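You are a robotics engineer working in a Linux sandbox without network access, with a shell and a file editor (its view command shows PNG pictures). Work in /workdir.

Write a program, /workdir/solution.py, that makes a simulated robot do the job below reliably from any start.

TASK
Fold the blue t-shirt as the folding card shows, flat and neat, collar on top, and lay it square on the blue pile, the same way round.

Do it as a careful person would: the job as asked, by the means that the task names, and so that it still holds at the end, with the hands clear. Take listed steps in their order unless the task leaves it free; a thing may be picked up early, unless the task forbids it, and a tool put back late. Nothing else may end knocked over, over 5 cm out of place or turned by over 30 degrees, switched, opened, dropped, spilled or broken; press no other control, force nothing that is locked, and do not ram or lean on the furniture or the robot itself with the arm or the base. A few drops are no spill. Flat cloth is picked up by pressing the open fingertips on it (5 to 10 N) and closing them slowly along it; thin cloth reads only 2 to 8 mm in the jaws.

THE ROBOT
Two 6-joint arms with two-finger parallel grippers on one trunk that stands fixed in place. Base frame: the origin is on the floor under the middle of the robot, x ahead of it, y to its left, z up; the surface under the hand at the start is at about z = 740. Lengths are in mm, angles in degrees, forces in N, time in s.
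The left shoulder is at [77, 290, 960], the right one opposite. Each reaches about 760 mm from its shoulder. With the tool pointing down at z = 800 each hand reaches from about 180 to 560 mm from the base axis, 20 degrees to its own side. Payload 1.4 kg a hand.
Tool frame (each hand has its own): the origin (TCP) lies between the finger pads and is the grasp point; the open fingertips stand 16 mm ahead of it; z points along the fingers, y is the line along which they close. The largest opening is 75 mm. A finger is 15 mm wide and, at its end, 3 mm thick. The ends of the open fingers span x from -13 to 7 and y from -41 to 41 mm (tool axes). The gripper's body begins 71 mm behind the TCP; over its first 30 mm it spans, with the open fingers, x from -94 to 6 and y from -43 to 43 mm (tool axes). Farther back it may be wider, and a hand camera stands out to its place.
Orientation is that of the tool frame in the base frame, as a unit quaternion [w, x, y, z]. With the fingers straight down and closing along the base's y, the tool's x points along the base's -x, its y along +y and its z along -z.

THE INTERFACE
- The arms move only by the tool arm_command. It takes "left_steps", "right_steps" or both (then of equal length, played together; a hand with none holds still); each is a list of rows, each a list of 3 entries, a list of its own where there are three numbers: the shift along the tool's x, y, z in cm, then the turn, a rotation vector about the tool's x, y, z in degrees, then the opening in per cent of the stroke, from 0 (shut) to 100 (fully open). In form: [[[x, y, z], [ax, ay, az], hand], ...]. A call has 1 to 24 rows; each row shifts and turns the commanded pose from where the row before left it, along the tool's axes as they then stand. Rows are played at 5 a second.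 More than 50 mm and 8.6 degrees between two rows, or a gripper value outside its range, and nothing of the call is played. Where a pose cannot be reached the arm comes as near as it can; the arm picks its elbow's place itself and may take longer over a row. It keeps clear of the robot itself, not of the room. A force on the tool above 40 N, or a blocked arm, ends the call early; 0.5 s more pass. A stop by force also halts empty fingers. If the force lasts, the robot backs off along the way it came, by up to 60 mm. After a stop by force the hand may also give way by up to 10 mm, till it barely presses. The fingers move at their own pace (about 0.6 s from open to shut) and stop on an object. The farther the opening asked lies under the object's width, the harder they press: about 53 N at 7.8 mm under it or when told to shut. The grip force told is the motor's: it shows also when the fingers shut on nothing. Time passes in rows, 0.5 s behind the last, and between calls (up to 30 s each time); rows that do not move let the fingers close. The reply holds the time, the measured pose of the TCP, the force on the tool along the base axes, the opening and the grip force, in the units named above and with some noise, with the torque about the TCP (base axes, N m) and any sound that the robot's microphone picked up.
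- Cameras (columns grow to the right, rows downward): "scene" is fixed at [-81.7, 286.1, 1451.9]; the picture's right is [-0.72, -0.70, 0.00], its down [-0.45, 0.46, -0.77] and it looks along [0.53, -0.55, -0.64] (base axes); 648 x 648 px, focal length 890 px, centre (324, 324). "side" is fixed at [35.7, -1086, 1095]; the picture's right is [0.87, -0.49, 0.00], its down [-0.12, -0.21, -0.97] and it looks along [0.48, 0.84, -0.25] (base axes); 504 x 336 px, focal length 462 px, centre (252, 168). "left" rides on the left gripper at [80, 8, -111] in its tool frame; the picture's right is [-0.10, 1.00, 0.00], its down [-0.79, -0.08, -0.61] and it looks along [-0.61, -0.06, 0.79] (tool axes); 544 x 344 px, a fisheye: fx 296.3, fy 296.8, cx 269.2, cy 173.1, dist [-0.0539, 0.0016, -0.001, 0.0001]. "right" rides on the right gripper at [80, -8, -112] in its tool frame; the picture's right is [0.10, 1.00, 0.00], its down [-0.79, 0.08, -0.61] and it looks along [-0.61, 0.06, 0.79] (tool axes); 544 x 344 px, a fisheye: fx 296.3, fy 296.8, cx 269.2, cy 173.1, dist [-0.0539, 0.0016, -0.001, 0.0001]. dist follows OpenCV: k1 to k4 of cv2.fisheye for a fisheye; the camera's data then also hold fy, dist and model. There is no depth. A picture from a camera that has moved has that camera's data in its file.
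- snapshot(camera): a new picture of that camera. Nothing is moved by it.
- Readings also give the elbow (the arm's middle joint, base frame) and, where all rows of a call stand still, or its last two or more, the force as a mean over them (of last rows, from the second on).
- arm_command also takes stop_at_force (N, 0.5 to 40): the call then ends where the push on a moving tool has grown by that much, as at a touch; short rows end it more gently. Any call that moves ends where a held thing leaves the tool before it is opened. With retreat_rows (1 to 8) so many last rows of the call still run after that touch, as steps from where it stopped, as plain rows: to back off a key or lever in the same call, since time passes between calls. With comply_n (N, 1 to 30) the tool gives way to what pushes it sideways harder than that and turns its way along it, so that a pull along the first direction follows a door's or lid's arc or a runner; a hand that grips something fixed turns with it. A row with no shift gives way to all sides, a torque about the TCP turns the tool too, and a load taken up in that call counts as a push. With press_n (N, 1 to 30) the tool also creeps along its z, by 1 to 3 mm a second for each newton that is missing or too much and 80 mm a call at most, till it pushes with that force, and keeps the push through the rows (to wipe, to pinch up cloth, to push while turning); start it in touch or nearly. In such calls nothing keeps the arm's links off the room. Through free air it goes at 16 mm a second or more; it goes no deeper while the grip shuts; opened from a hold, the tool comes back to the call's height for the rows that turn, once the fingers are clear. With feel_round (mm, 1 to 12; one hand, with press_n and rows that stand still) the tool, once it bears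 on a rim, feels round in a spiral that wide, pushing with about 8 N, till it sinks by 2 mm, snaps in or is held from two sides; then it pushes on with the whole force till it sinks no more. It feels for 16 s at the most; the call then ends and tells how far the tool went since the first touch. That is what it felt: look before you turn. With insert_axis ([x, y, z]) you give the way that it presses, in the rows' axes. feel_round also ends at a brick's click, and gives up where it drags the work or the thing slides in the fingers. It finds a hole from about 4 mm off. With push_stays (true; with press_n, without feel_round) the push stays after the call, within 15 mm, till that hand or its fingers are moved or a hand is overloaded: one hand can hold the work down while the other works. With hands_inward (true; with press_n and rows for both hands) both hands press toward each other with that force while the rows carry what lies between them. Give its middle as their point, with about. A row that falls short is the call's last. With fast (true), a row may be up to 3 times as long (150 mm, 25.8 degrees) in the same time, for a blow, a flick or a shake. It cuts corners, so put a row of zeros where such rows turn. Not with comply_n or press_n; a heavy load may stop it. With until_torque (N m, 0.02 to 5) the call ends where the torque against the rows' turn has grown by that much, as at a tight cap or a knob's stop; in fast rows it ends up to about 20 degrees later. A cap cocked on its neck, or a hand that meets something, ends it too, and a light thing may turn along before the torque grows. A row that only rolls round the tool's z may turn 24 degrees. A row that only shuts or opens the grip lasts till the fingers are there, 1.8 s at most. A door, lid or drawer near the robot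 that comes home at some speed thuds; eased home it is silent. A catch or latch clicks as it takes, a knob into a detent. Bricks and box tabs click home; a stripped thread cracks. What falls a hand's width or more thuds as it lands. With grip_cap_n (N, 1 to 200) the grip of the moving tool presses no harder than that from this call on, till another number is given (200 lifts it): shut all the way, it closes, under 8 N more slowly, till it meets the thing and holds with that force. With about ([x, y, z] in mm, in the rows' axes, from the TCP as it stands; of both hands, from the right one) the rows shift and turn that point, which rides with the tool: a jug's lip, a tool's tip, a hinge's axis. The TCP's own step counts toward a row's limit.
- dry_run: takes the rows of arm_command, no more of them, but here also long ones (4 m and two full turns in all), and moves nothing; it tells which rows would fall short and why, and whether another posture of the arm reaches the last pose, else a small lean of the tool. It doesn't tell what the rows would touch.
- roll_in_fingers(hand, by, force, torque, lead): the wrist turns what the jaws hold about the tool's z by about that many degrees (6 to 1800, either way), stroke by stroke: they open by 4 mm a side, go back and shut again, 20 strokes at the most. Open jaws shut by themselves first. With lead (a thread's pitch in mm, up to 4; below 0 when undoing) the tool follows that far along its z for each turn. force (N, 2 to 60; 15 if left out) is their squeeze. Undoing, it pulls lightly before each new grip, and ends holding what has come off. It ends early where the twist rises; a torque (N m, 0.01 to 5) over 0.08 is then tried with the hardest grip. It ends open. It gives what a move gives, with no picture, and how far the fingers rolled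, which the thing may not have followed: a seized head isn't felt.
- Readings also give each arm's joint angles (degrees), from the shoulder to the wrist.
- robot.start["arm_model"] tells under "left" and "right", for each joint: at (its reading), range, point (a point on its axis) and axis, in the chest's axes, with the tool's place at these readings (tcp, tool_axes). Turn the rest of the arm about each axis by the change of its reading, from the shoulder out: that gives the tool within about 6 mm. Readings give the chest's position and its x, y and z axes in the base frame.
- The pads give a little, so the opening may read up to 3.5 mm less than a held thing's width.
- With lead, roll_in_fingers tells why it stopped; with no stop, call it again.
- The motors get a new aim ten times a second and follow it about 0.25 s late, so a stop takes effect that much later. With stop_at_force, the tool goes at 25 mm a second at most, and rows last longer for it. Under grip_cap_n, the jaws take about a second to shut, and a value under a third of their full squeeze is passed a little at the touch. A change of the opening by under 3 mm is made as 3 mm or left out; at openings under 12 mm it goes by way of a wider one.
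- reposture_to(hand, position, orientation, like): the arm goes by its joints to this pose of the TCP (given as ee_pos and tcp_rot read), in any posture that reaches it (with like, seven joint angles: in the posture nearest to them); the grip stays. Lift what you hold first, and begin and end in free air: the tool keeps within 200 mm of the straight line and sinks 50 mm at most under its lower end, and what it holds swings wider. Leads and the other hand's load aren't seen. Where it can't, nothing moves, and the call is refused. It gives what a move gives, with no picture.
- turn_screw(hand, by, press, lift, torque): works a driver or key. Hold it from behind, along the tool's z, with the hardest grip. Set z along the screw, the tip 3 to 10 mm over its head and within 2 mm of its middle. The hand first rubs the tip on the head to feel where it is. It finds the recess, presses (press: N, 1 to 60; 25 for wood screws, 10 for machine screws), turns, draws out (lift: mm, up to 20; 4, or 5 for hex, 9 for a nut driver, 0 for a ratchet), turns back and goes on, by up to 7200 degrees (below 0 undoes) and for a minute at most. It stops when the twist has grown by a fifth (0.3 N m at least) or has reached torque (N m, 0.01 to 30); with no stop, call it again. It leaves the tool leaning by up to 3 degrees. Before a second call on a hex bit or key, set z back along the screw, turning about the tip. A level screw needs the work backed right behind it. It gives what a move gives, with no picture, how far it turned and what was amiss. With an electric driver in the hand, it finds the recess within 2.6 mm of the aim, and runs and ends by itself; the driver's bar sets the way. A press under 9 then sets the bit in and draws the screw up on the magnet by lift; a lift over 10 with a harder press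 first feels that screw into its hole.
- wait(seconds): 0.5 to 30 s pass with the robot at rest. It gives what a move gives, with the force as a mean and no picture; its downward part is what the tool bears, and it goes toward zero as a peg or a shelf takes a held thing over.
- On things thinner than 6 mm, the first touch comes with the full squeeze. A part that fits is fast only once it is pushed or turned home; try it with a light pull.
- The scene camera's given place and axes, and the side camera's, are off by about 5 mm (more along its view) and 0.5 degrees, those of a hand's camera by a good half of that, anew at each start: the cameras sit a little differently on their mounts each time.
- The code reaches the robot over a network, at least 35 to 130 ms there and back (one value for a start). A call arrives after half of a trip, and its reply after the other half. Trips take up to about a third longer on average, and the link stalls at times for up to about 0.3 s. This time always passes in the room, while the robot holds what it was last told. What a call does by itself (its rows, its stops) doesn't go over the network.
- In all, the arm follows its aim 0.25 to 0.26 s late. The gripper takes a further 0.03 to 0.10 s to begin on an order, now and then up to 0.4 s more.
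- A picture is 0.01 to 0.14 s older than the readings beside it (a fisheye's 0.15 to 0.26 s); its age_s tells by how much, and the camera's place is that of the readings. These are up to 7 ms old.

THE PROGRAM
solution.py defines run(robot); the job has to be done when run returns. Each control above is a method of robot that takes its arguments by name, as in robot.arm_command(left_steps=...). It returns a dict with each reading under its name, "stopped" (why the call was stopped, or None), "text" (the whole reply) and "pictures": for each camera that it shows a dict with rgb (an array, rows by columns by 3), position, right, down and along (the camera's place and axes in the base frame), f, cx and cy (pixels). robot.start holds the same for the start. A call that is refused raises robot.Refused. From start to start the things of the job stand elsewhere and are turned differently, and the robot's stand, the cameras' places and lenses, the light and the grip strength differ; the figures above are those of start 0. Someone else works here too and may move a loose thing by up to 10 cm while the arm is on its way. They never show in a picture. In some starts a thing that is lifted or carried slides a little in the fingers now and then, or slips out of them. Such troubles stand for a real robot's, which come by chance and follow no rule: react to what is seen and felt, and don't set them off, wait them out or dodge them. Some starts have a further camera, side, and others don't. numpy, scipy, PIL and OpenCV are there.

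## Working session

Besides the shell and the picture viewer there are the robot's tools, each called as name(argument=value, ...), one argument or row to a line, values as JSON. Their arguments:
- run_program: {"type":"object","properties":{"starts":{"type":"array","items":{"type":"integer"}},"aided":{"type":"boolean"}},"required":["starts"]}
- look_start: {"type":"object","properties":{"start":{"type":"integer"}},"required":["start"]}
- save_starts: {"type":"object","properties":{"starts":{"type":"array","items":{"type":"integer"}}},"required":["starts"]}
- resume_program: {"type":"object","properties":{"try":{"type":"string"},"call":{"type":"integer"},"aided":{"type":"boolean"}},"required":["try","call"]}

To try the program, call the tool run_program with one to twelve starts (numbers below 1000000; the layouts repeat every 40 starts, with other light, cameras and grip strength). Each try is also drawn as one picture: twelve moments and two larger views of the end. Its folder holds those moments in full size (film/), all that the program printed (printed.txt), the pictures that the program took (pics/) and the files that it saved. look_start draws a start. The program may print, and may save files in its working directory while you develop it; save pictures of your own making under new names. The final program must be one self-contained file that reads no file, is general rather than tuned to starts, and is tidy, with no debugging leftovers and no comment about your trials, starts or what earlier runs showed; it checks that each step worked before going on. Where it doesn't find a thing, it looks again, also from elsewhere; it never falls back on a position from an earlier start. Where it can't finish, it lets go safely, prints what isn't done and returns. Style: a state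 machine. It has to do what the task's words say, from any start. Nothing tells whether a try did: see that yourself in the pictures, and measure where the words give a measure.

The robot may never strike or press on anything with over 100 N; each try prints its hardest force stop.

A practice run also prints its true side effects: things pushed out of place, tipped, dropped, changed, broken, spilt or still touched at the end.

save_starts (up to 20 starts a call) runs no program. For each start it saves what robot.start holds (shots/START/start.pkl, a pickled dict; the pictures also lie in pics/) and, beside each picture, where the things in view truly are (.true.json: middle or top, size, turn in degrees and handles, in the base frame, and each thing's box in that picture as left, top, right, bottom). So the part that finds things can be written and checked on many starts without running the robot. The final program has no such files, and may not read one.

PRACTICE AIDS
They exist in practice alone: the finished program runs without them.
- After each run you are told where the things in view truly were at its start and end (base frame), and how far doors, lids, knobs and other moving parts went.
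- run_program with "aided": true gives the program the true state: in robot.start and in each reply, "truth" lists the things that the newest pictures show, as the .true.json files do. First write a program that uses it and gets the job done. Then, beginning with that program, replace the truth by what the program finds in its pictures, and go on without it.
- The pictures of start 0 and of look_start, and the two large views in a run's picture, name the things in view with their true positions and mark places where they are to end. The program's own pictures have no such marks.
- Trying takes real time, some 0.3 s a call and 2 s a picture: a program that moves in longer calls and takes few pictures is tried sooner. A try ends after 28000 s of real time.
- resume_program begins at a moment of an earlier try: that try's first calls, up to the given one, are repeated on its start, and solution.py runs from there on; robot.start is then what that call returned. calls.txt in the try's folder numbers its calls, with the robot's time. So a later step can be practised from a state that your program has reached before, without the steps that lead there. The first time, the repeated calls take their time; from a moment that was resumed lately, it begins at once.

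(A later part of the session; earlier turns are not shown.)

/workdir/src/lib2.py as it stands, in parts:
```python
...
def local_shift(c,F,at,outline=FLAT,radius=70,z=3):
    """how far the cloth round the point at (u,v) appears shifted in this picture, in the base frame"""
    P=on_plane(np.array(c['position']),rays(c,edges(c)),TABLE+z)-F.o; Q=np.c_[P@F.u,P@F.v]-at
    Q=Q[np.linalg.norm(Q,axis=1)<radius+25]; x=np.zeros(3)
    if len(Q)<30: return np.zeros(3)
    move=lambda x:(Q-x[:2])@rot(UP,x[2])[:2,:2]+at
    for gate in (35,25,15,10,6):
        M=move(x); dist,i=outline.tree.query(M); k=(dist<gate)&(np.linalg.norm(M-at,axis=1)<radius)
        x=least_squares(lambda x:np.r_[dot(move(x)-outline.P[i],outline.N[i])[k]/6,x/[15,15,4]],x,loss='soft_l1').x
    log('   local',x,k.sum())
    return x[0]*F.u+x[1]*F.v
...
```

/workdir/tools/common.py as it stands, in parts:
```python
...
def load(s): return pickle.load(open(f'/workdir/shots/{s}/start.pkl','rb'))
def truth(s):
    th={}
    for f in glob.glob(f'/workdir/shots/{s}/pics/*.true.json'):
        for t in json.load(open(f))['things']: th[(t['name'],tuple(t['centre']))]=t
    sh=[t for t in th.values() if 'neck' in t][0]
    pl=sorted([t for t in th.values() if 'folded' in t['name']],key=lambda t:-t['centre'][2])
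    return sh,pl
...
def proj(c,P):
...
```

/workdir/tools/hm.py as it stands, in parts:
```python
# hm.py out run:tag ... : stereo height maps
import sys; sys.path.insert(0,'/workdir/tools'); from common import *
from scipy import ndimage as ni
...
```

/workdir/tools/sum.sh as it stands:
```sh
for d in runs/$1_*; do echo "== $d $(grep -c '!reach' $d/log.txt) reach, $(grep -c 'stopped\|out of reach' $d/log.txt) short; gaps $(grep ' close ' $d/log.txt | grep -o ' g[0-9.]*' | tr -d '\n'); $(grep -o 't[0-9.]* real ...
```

```bash
cd /workdir; bash tools/sum.sh 014 '^sides\|^up \|^pile\|^pushed\|^ironed\|^repaired' 200 | sed 's/, /,/g; s/own //; s/corners //; s/runs.014_//; s/0 reach,//; s/\],\[/ /g; s/\[\[/[/g; s/\]\]/]/g; s/ neck [^ ]*//'; r(){ for s in $2; do printf "014_start$s:$1+"; done | sed 's/+$//'; }; A="3 17 25 24 28 7"; B="20 23 34 29 11 38"; time python3 tools/hm.py v/a.png $(r sides "$A") $(r staged "$A") $(r pile "$A") $(r sides "$B") $(r staged "$B") $(r pile "$B")
```

```text
== start11 0 short; gaps  g2.2 g1.6 g1.9 g3.2 g5.9; t125.5 real1109
sides [23,-107,9 10,86,8 349,-40,21 360,18,22] [28,-130 435,-83 437,106 10,100] top 767.0
repaired [22,-52,16 9,89,8 346,-41,21 357,17,21] [434,-88 436,104 9,102 21,-97] top 768.0
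up [294,2,55 369,9,31 345,-44,12 353,18,17] [430,-86 429,107 229,100 247,-100] top 798.0
pile [46,72,2 116,-63,-7 -1,45,13 12,-6,17] [-77,-96 122,-59 82,82 -81,106] top 854.0
== start17 0 short; gaps  g2.3 g1.6 g1.8 g6.7; t115.8 real1044
sides [2,-72,9 3,99,7 342,-31,17 342,39,16] [3,-101 424,-96 423,96 5,118] top 765.0
up [241,-9,22 251,12,36 341,-32,16 342,39,14] [421,-98 423,95 143,75 219,-92] top 787.0
pile [-91,13,11 9,-44,3 128,-34,-56 99,80,-6] [-79,-56 161,-61 126,114 -103,45] top 857.0
pushed [-90,13,12 11,-46,2 124,-33,-61 100,80,-7] [-71,-60 163,-61 126,114 -101,45] top 858.0
== start20 1 short; gaps  g2.1 g2.1 g5.9 g2.4 g7.0; t118.8 real1118
sides [1,-70,8 44,164,4 333,-49,21 340,35,18] [2,-99 425,-93 429,80 44,164] top 770.0
repaired [-12,-82,8 12,36,20 316,-41,20 323,43,18] [-9,-110 414,-84 412,89 -15,64] top 768.0
up [446,-46,11 248,-51,36 306,-45,16 313,41,17] [225,-97 444,-73 397,91 202,92] top 798.0
pile [74,68,2 70,-101,-16 -11,42,25 0,-48,17] [75,-116 94,70 -81,70 -96,-105] top 855.0
== start23 0 short; gaps  g2.0 g2.6 g5.2 g5.2; t101.8 real1100
sides [3,-66,9 1,94,7 335,-51,20 341,38,15] [427,-92 428,82 5,115 5,-101] top 765.0
up [347,-33,26 322,-39,36 328,-51,12 335,39,14] [418,-93 423,81 226,91 225,-96] top 810.0
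pile [53,31,11 106,-52,2 51,29,28 68,-51,9] [-80,-95 122,-75 120,58 -66,80] top 858.0
== start24 0 short; gaps  g3.1 g4.9 g2.0 g8.5; t115.1 real1010
sides [1,-85,8 11,61,7 345,-54,26 311,44,21] [1,-104 448,-59 426,85 3,87] top 768.0
up [265,55,54 265,8,25 335,-56,25 303,45,17] [223,-82 438,-61 418,84 148,51] top 811.0
ironed [-39,54,40 -30,35,17 44,-39,19 21,69,16] [148,-48 139,99 -129,98 -77,-47] top 789.0
pile [-75,-55,2 -46,-1,12 123,-59,-61 99,82,-8] [-109,-61 154,-102 144,108 -74,54] top 855.0
== start25 0 short; gaps  g2.0 g2.0 g2.9 g4.8; t105.9 real1083
sides [6,-75,8 5,66,9 343,-41,27 345,37,23] [8,-106 430,-93 430,85 7,100] top 766.0
up [377,-11,38 366,-27,17 327,-45,22 330,40,16] [232,-97 417,-92 416,85 225,90] top 797.0
pile [83,100,-1 122,-59,-12 50,51,25 71,-41,11] [-51,-95 131,-65 84,108 -76,82] top 859.0
== start28 0 short; gaps  g2.8 g1.8 g3.0 g4.1; t98.4 real1021
sides [8,-86,8 11,71,8 344,-42,28 331,39,20] [7,-105 434,-84 430,88 7,92] top 771.0
up [354,-14,27 359,11,24 334,-48,21 321,40,15] [231,-95 422,-84 419,87 224,89] top 787.0
pile [54,102,2 53,-98,-31 -16,38,25 -26,-52,10] [56,-110 66,95 -99,88 -117,-92] top 848.0
== start29 0 short; gaps  g1.6 g1.9 g2.9 g6.3; t103.9 real1004
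sides [5,-39,9 1,84,11 329,-27,28 309,22,14] [4,-86 427,-93 425,79 6,114] top 775.0
up [358,-17,30 370,2,25 327,-30,23 306,23,14] [213,-91 421,-93 422,79 229,97] top 792.0
pile [41,63,17 66,-48,2 53,28,26 37,-16,21] [-80,-78 99,-63 115,28 -75,85] top 864.0
== start3 0 short; gaps  g2.5 g1.6 g3.1 g3.4; t111.2 real990
sides [5,-64,8 1,72,9 343,-42,19 339,51,15] [2,-90 427,-89 424,93 3,106] top 766.0
up [359,-1,28 418,38,23 338,-41,15 333,54,13] [227,-93 419,-88 417,93 230,98] top 793.0
ironed [38,5,27 120,59,8 24,-31,11 22,63,14] [103,-82 122,88 -83,110 -92,-79] top 785.0
pile [33,49,2 66,-12,6 47,39,28 80,-36,19] [114,-30 112,74 -74,87 -66,-75] top 858.0
== start34 0 short; gaps  g1.8 g1.7 g3.0 g7.4; t107.8 real1137
sides [8,-99,7 5,95,7 346,-27,17 337,54,14] [10,-115 431,-86 431,94 7,116] top 764.0
up [333,-7,31 309,-50,30 338,-29,14 331,55,11] [236,-90 423,-86 419,101 232,106] top 789.0
pile [39,65,2 82,-30,2 4,37,18 11,-28,12] [90,-56 93,75 -87,92 -69,-103] top 857.0
== start38 2 short; gaps  g2.1 g1.8 g6.3 g1.8 g4.8; t122.7 real1072
sides [-2,-74,8 15,126,19 334,-15,24 319,36,27] [1,-106 435,-72 423,90 22,142] top 782.0
repaired [-3,-65,7 19,54,16 325,-14,24 315,39,26] [1,-103 434,-72 423,89 33,86] top 777.0
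up [272,-5,34 246,-1,32 324,-14,17 313,40,23] [121,-33 432,-72 422,90 200,94] top 793.0
ironed [-19,-2,26 -48,-7,22 34,-2,13 13,49,22] [-152,-61 153,-34 110,121 -142,30] top 790.0
pile [-37,1,2 -62,-13,2 45,-56,1 116,103,-61] [-77,-56 186,-96 140,114 -91,55] top 853.0
== start7 1 short; gaps  g2.2 g3.4 g3.4 g7.2; t114.9 real1112
sides [3,-71,8 6,81,8 338,-48,21 342,50,12] [433,-90 429,81 7,103 5,-107] top 765.0
up [365,-26,26 353,-15,28 334,-51,11 336,51,9] [427,-89 422,83 219,92 226,-97] top 789.0
pile [58,91,11 58,-65,2 50,60,10 61,-28,12] [-36,-105 105,-40 99,78 -86,92] top 860.0
pushed [58,91,11 57,-66,2 50,60,10 62,-29,9] [-49,-98 111,-49 100,81 -85,92] top 861.0
real	0m18.986s
user	0m18.383s
sys	0m0.628s
```

View /workdir/v/a.png

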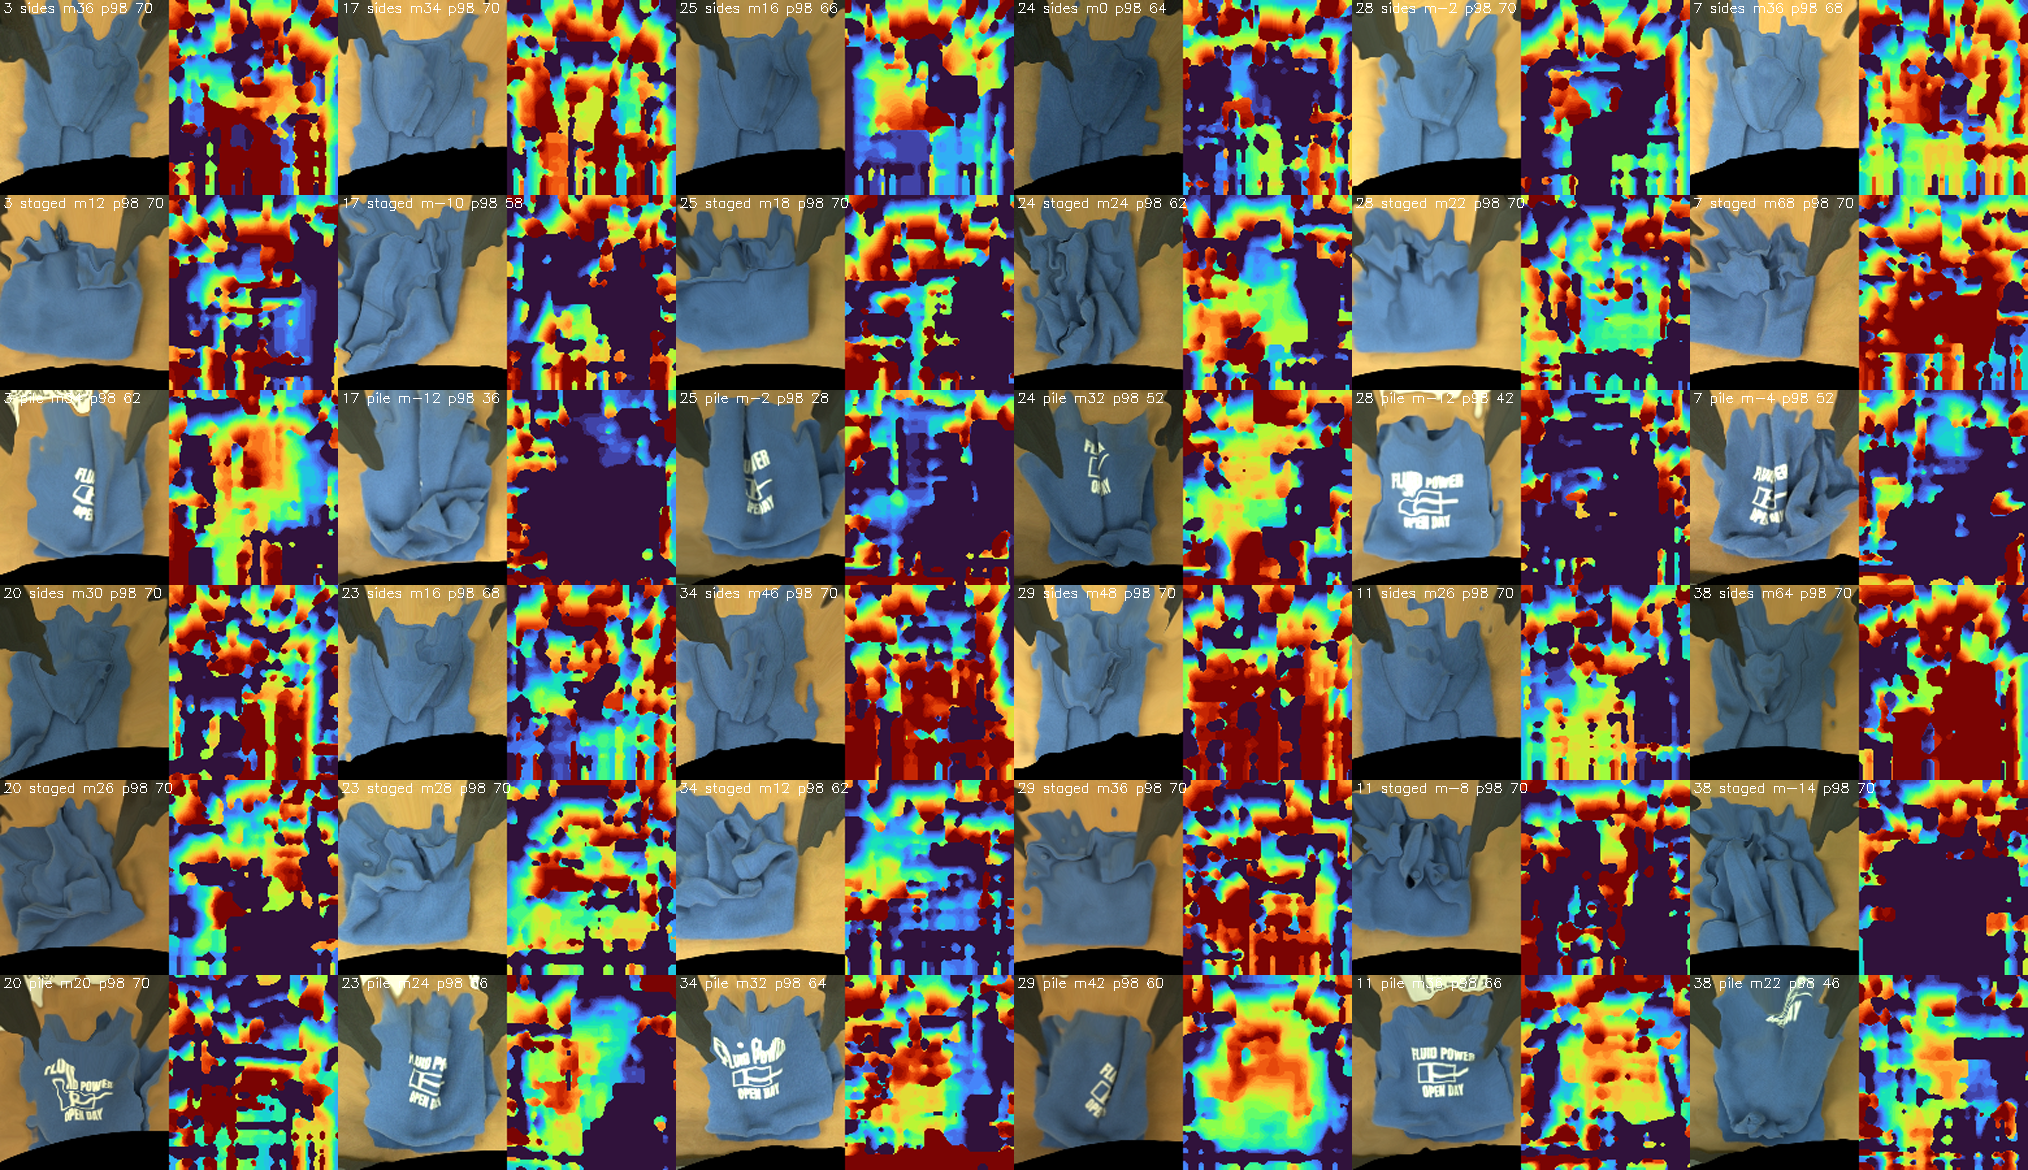

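```bash
cd /workdir; cat > tools/pv.py <<'E'
# pv.py out H run 'starts' tag[:k] ... : one row per tag; hand pictures are turned upright and cropped; scene pictures cropped round the pile (or CTR)
import sys; sys.path.insert(0,'/workdir/tools'); from common import *
out,H,run=sys.argv[1],int(sys.argv[2]),sys.argv[3]; rows=[]; crop=[float(x) for x in os.environ.get('CROP','.15,.85,.2,1').split(',')]
for group in sys.argv[4].split('/'):
  for tag in sys.argv[5:]:
    ims=[]; t,k=(tag.split(':')+['-1'])[:2]
    for s in group.split():
        fs=sorted(glob.glob(f'/workdir/runs/{run}_start{s}/p_{t}*.pkl'),key=lambda f:f[-7:]); W=int(H*544*(crop[1]-crop[0])/344/(crop[3]-crop[2]))
        if not -len(fs)<=int(k)<len(fs): ims.append(np.zeros((H,W,3),np.uint8)); continue
        c=pickle.load(open(fs[int(k)],'rb')); im=c['rgb'][:,:,::-1]; c={k:np.array(v) if isinstance(v,(list,tuple)) else v for k,v in c.items()}
        if c.get('model')=='fisheye': im=im[::-1,::-1]; h,w=im.shape[:2]; im=im[int(crop[2]*h):int(crop[3]*h),int(crop[0]*w):int(crop[1]*w)]
        else:
            ctr=np.array(truth(int(s)%40)[1][0]['centre'])+[0,0,float(os.environ.get('DZ',70))]; u=proj(c,ctr); r=c['f']*float(os.environ.get('RAD',170))/np.linalg.norm(ctr-c['position'])
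            im=cv2.getRectSubPix(np.ascontiguousarray(im),(int(2*r*W/H),int(2*r)),(float(u[0]),float(u[1])))
        im=cv2.resize(im,(W,H),interpolation=cv2.INTER_AREA if im.shape[0]>H else cv2.INTER_CUBIC).astype(np.float32); im=np.clip(im*min(2,215/np.percentile(im[...,0:3].max(2),85)),0,255).astype(np.uint8)
        cv2.putText(im,f'{s} {tag}',(3,13),0,.45,(0,255,255),1); ims.append(im)
    rows.append(np.hstack(ims))
w=max(r.shape[1] for r in rows); cv2.imwrite(out,np.vstack([np.pad(r,((0,0),(0,w-r.shape[1]),(0,0))) for r in rows]))
E
python3 tools/pv.py v/a.png 210 014 "3 17 25 24 28 7/20 23 34 29 11 38" fold_:-1 staged:1 hang_scene pile_right:1
```

```text
(no output)
```

View /workdir/v/a.png

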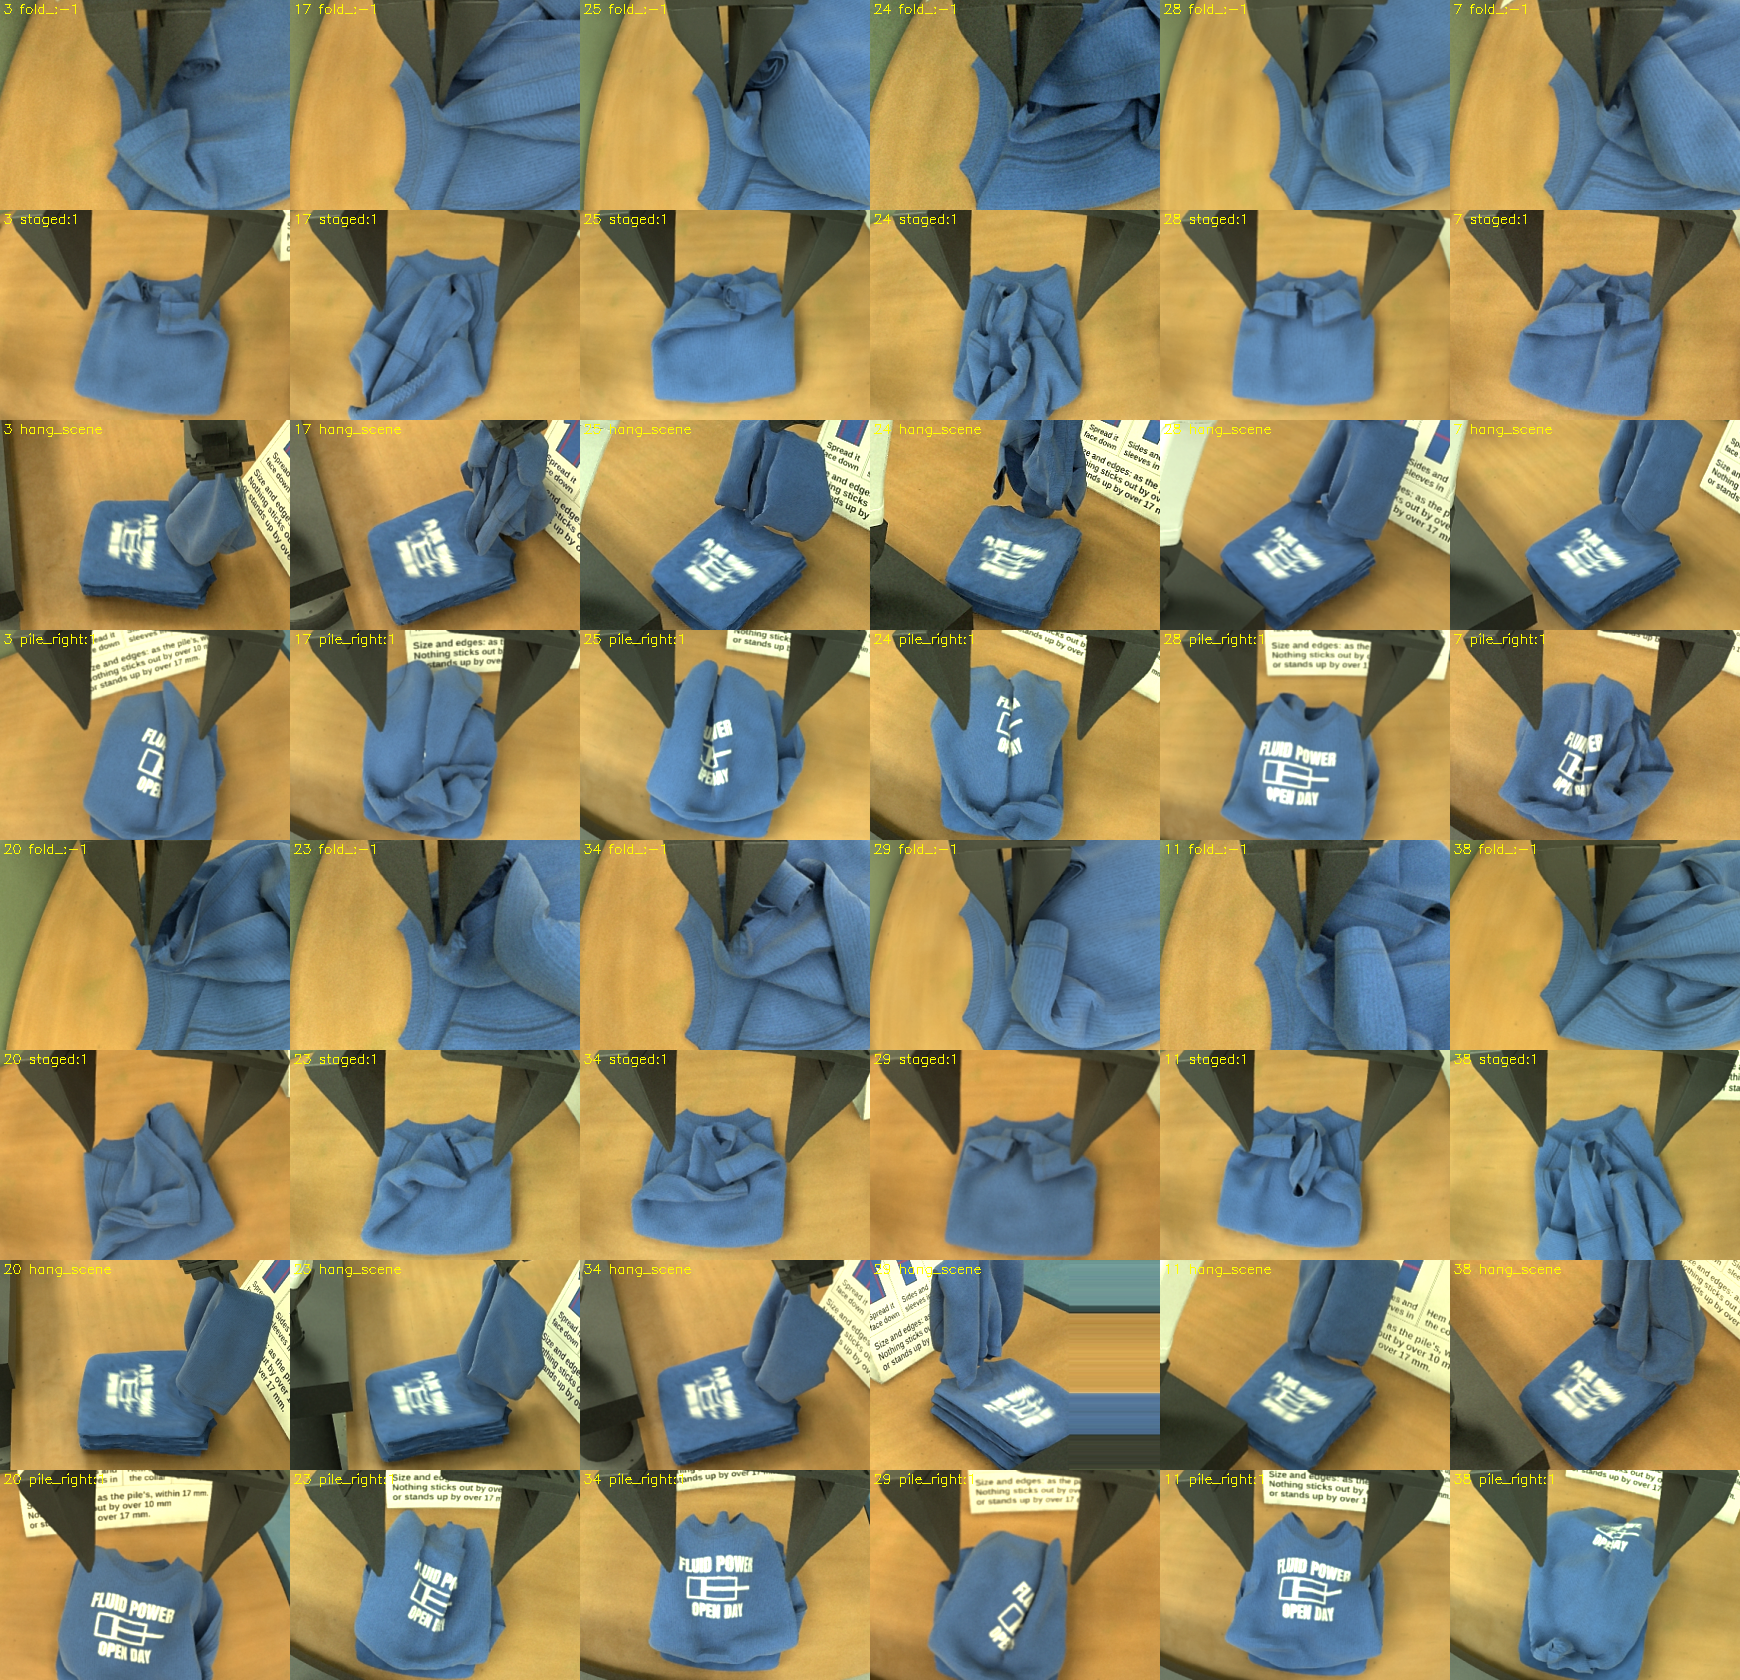

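```bash
cd /workdir; ls; ls src tools runs | head -150; cat src/lib0.py
```

```text
pics
runs
shots
solution.py
src
start0
tools
v
runs:
003_start3
004_start0
004_start9
005_start17
005_start20
005_start24
005_start25
005_start28
005_start3
006_start0
006_start17
006_start3
007_start13
007_start19
007_start4
007_start6
008_start11
008_start17
008_start24
008_start25
008_start28
008_start29
008_start3
008_start7
009_start17
009_start20
009_start23
009_start24
009_start25
009_start28
009_start3
009_start34
009_start7
010_start17
010_start20
010_start23
010_start24
010_start25
010_start28
010_start3
010_start34
010_start7
011_start23
012_start23
013_start23
014_start11
014_start17
014_start20
014_start23
014_start24
014_start25
014_start28
014_start29
014_start3
014_start34
014_start38
014_start7

src:
e1.py
e2.py
e3.py
e4.py
e5.py
e6.py
e7.py
e8.py
e9.py
lib0.py
lib1.py
lib2.py
lib3.py
lib4.py

tools:
coll.py
coll2.py
common.py
fake.py
hm.py
k.py
mont.py
pv.py
rows.py
sum.sh
survey.py
t1.py
t2.py
t3.py
t4.py
t5.py
t6.py
import numpy as np, time, os, sys, pickle, cv2
from scipy.spatial.transform import Rotation as Rot
np.set_printoptions(precision=1, suppress=True, linewidth=200)
HANDS=('left','right')
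DOWN=np.diag([-1.,1,-1]); UP=np.array([0,0,1.])
TABLE=739.
LOG=open('log.txt','a') if 'runs' in os.getcwd() else sys.stdout
def log(*a): print(*a,file=LOG,flush=True)
def quat(q): return Rot.from_quat([q[1],q[2],q[3],q[0]]).as_matrix()
def rot(axis,deg): return Rot.from_rotvec(np.asarray(axis,float)*deg,degrees=True).as_matrix()
def rotvec(R): return Rot.from_matrix(R).as_rotvec(degrees=True)
def ori(yaw,tilt=0,side=0): return rot(UP,yaw)@rot((1,0,0),side)@rot((0,1,0),-tilt)@DOWN
def heading(d): return np.degrees(np.arctan2(d[1],d[0]))
def dirn(a): return np.array([np.cos(np.radians(a)),np.sin(np.radians(a)),0.])
def wrap(a): return (a+180)%360-180
BASE={'left':np.array([60.,300,960]),'right':np.array([60.,-300,960])}
L1,L2,L3,L4,OFF=264.,252.3,74.,166.3,44.
def ik(h,p,R):
    """azimuth, shoulder, elbow, wrist pitch, wrist yaw, roll (deg), and the stretch of the arm in mm"""
    W=p-L4*R[:,2]-OFF*R[:,0]-BASE[h]; az=heading(W); e=dirn(az); n=np.cross(UP,e)
    z=R[:,2]; q5=np.degrees(np.arcsin(np.clip(z@n,-1,1))); pitch=np.arctan2(z@e,z[2])%(2*np.pi)
    r=W@e-20-L3*np.sin(pitch); v=W[2]-L3*np.cos(pitch); D=np.hypot(r,v)
    el=np.arccos(np.clip((D*D-L1*L1-L2*L2)/(2*L1*L2),-1,1))
    q2=np.arctan2(r,v)-np.arctan2(L2*np.sin(el),L1+L2*np.cos(el))
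    x0=np.cos(pitch)*e-np.sin(pitch)*UP; y0=np.cross(z,x0)
    q6=np.degrees(np.arctan2(R[:,0]@y0,R[:,0]@x0))
    q2,el,pitch=np.degrees([q2,el,pitch])
    return np.array([az,q2,el+13.76,pitch-q2-el-13.76,q5,q6]),D
def fk(h,q):
    az,q2,q3,q4,q5,q6=q; e=dirn(az); n=np.cross(UP,e)
    d=lambda a: np.sin(np.radians(a))*e+np.cos(np.radians(a))*UP
    S=BASE[h]+20*e; E=S+L1*d(q2); P=E+L2*d(q2+q3-13.76); pitch=q2+q3+q4
    W=P+L3*d(pitch); x0=d(pitch+90); z=np.cos(np.radians(q5))*d(pitch)+np.sin(np.radians(q5))*n
    x=rot(z,q6)@x0; R=np.stack([x,np.cross(z,x),z],1); p=W+L4*z+OFF*x
    ax=[UP,n,n,n,np.cross(d(pitch),n),z]; pts=[BASE[h],S,E,P,W,W]
    J=np.array([np.r_[np.cross(a,p-o),a] for a,o in zip(ax,pts)]).T
    return p,R,J,pts
def reach_ok(h,p,R,margin=0):
    q,D=ik(h,p,R)
    return D<508-margin and abs(q[3])<85 and abs(q[4])<85 and abs(q[5])<115 and q[2]<170
class Body:
    def __init__(s,robot):
        s.robot=robot; s.r=robot.start; s.t0=time.time(); s.log=[]; s.n=0
        s.cmd={h:s.pose(h) for h in HANDS}; s.grip={h:100. for h in HANDS}
    def pose(s,h): return np.array(s.r[h+'_ee_pos'],float),quat(s.r[h+'_tcp_rot'])
    def note(s,tag,hands):
        r=s.r; s.n+=1
        s.log.append((tag,{h:s.cmd[h] for h in HANDS},{k:v for k,v in r.items() if k not in('pictures','text')}))
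        out='#%d %s t%.1f real%.0f'%(s.n,tag,r['time_s'],time.time()-s.t0)
        for h in hands:
            p,R=s.pose(h); out+=' | %s %s e%s r%s F%s g%.1f'%(h[0],p.round(0),(p-s.cmd[h][0]).round(0),rotvec(R@s.cmd[h][1].T).round(0),np.round(r[h+'_ft_force']),r[h+'_finger_gap'])
        log(out.replace('. ',' ').replace('.]',']').replace('  ',' ').replace('  ',' '),r['stopped'] or '')
        extra=[l for l in r['text'].split('\n') if not l.startswith(('left_','right_','chest','time_s','left joints','right joints','stops so far'))]
        if extra and not r['stopped']: log('   ',extra)
        pickle.dump(s.log,open('log.pkl','wb')); pickle.dump((s.cmd,s.grip),open('cmd_%03d.pkl'%s.n,'wb'))
    def play(s,tag,paths,**kw):
        """paths: hand -> list of (p,R,opening mm), one per row; longer steps are split"""
        n=max(len(v) for v in paths.values()); paths={h:v+[v[-1]]*(n-len(v)) for h,v in paths.items()}
        rows={h:[] for h in paths}; poses={h:[] for h in paths}; at={h:s.cmd[h] for h in paths}
        lim=(145,25) if kw.get('fast') else (48,8.4)
        for k in range(n):
            m=1
            for h in paths:
                p,R,g=paths[h][k]; m=max(m,np.linalg.norm(p-at[h][0])/lim[0],np.linalg.norm(rotvec(at[h][1].T@R))/lim[1])
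            m=int(np.ceil(m))
            for h in paths:
                p,R,g=paths[h][k]; p0,R0=at[h]; rv=rotvec(R0.T@R)/m; dp=(p-p0)/m
                for i in range(m):
                    rows[h].append([(R0.T@dp/10).tolist(),rv.tolist(),float(np.clip(g/.75,0,100))]); R0=R0@rot(rv,1); p0=p0+dp; poses[h].append((p0,R0))
                    if not reach_ok(h,p0,R0,-6): log('   !reach',h,p0,*ik(h,p0,R0))
                at[h]=(np.array(p,float),R); s.grip[h]=g
        N=len(rows[next(iter(rows))]); per=int(np.ceil(N/np.ceil(N/24)))
        for i in range(0,N,per):
            s.r=s.robot.arm_command(**{h+'_steps':rows[h][i:i+per] for h in rows},**kw)
            for h in rows: s.cmd[h]=poses[h][i:i+per][-1]
            s.note(tag,paths)
            if 'held thing left' in (s.r['stopped'] or '') and tag=='close':
                s.cmd.update({h:s.pose(h) for h in rows}); return s.play('reclose',{h:[paths[h][-1]]*3 for h in paths})
            if s.r['stopped'] or any(np.linalg.norm(s.pose(h)[0]-s.cmd[h][0])>60 for h in rows):
                log('   RESYNC'); s.cmd.update({h:s.pose(h) for h in rows}); break
        return s.r
    def snap(s,*cams,tag=None):
        out=[]
        for c in cams:
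            r=s.robot.snapshot(camera=c); s.n+=1; out.append(r['pictures'][c]); s.truth=r.get('truth')
            if 'runs' in os.getcwd(): pickle.dump(r['pictures'][c],open('p_%s_%s_%03d.pkl'%(tag or s.log[-1][0] if s.log else 'first',c,s.n),'wb'))
            pickle.dump((s.cmd,s.grip),open('cmd_%03d.pkl'%s.n,'wb'))
        return out
def start_no():
    import re
    return int(re.findall(r'start(\d+)',os.getcwd())[-1])
def true_pile(truth):
    pl=sorted([t for t in truth if 'folded' in t['name']],key=lambda t:-t['centre'][2])[0]
    F=Frame(pl['centre'],pl['yaw']+90); F.o[2]=pl['foot_top_z'][1]; return F

K=np.array([80,80,80,10,10,10.])
TIP=np.array([0,0,16.])
def tcp(tip,R): return np.asarray(tip,float)-R@TIP
def pressed(h,p,R,F):
    q,_=ik(h,p,R); J=fk(h,q)[2][:3]/1000
    return fk(h,q-np.degrees(J.T@(UP*F)/K))[:2]
def lean(h,tip,R,D=502):
    for a in np.arange(0,80,1.):
        n=np.cross(UP,dirn(heading(tip-BASE[h]))); Ra=rot(n,-a)@R
        q,d=ik(h,tcp(tip,Ra),Ra)
        if d<D and q[3]<84: break
    return tcp(tip,Ra),Ra
def slerp(A,B,t): return A@rot(rotvec(A.T@B),t)
def pinch_pose(h,tip,yaw,wyaw=1.,wtilt=1.):
    best=None
    for dy in range(-70,71,5):
        for t in range(0,47,2):
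            R=ori(yaw+dy,t); q,D=ik(h,tcp(tip,R),R)
            if D<502 and abs(q[5])<110 and q[3]<84:
                c=wyaw*abs(dy)+wtilt*t
                if best is None or c<best[0]: best=(c,yaw+dy,t)
                break
    return best[1:] if best else None
class Frame:
    def __init__(s,o,ang): s.o=np.array([o[0],o[1],TABLE]); s.ang=ang; s.u=dirn(ang); s.v=dirn(ang+90)
    def __call__(s,u,v,z=0): return s.o+u*s.u+v*s.v+z*UP
def true_shirt(truth):
    sh=[t for t in truth if 'neck' in t][0]; oc=np.array(sh['own_corners']); v=oc[1]-oc[0]+oc[2]-oc[3]
    return Frame((oc[0]+oc[1])/2,heading(v)-90)
def show_truth(tag,truth,F):
    sh=[t for t in truth if 'neck' in t][0]
    f=lambda p:[int(round(x)) for x in((p-F.o)@F.u,(p-F.o)@F.v,p[2]-F.o[2])]
    log(tag,'own',[f(p) for p in sh['own_corners']],'neck',f(sh['neck']),'corners',[f(p)[:2] for p in sh['corners']],'top',sh['top_z'])
def goto(b,tag,tg,n=1,**kw):
    return b.play(tag,{h:[v]*n for h,v in tg.items()},**kw)
```

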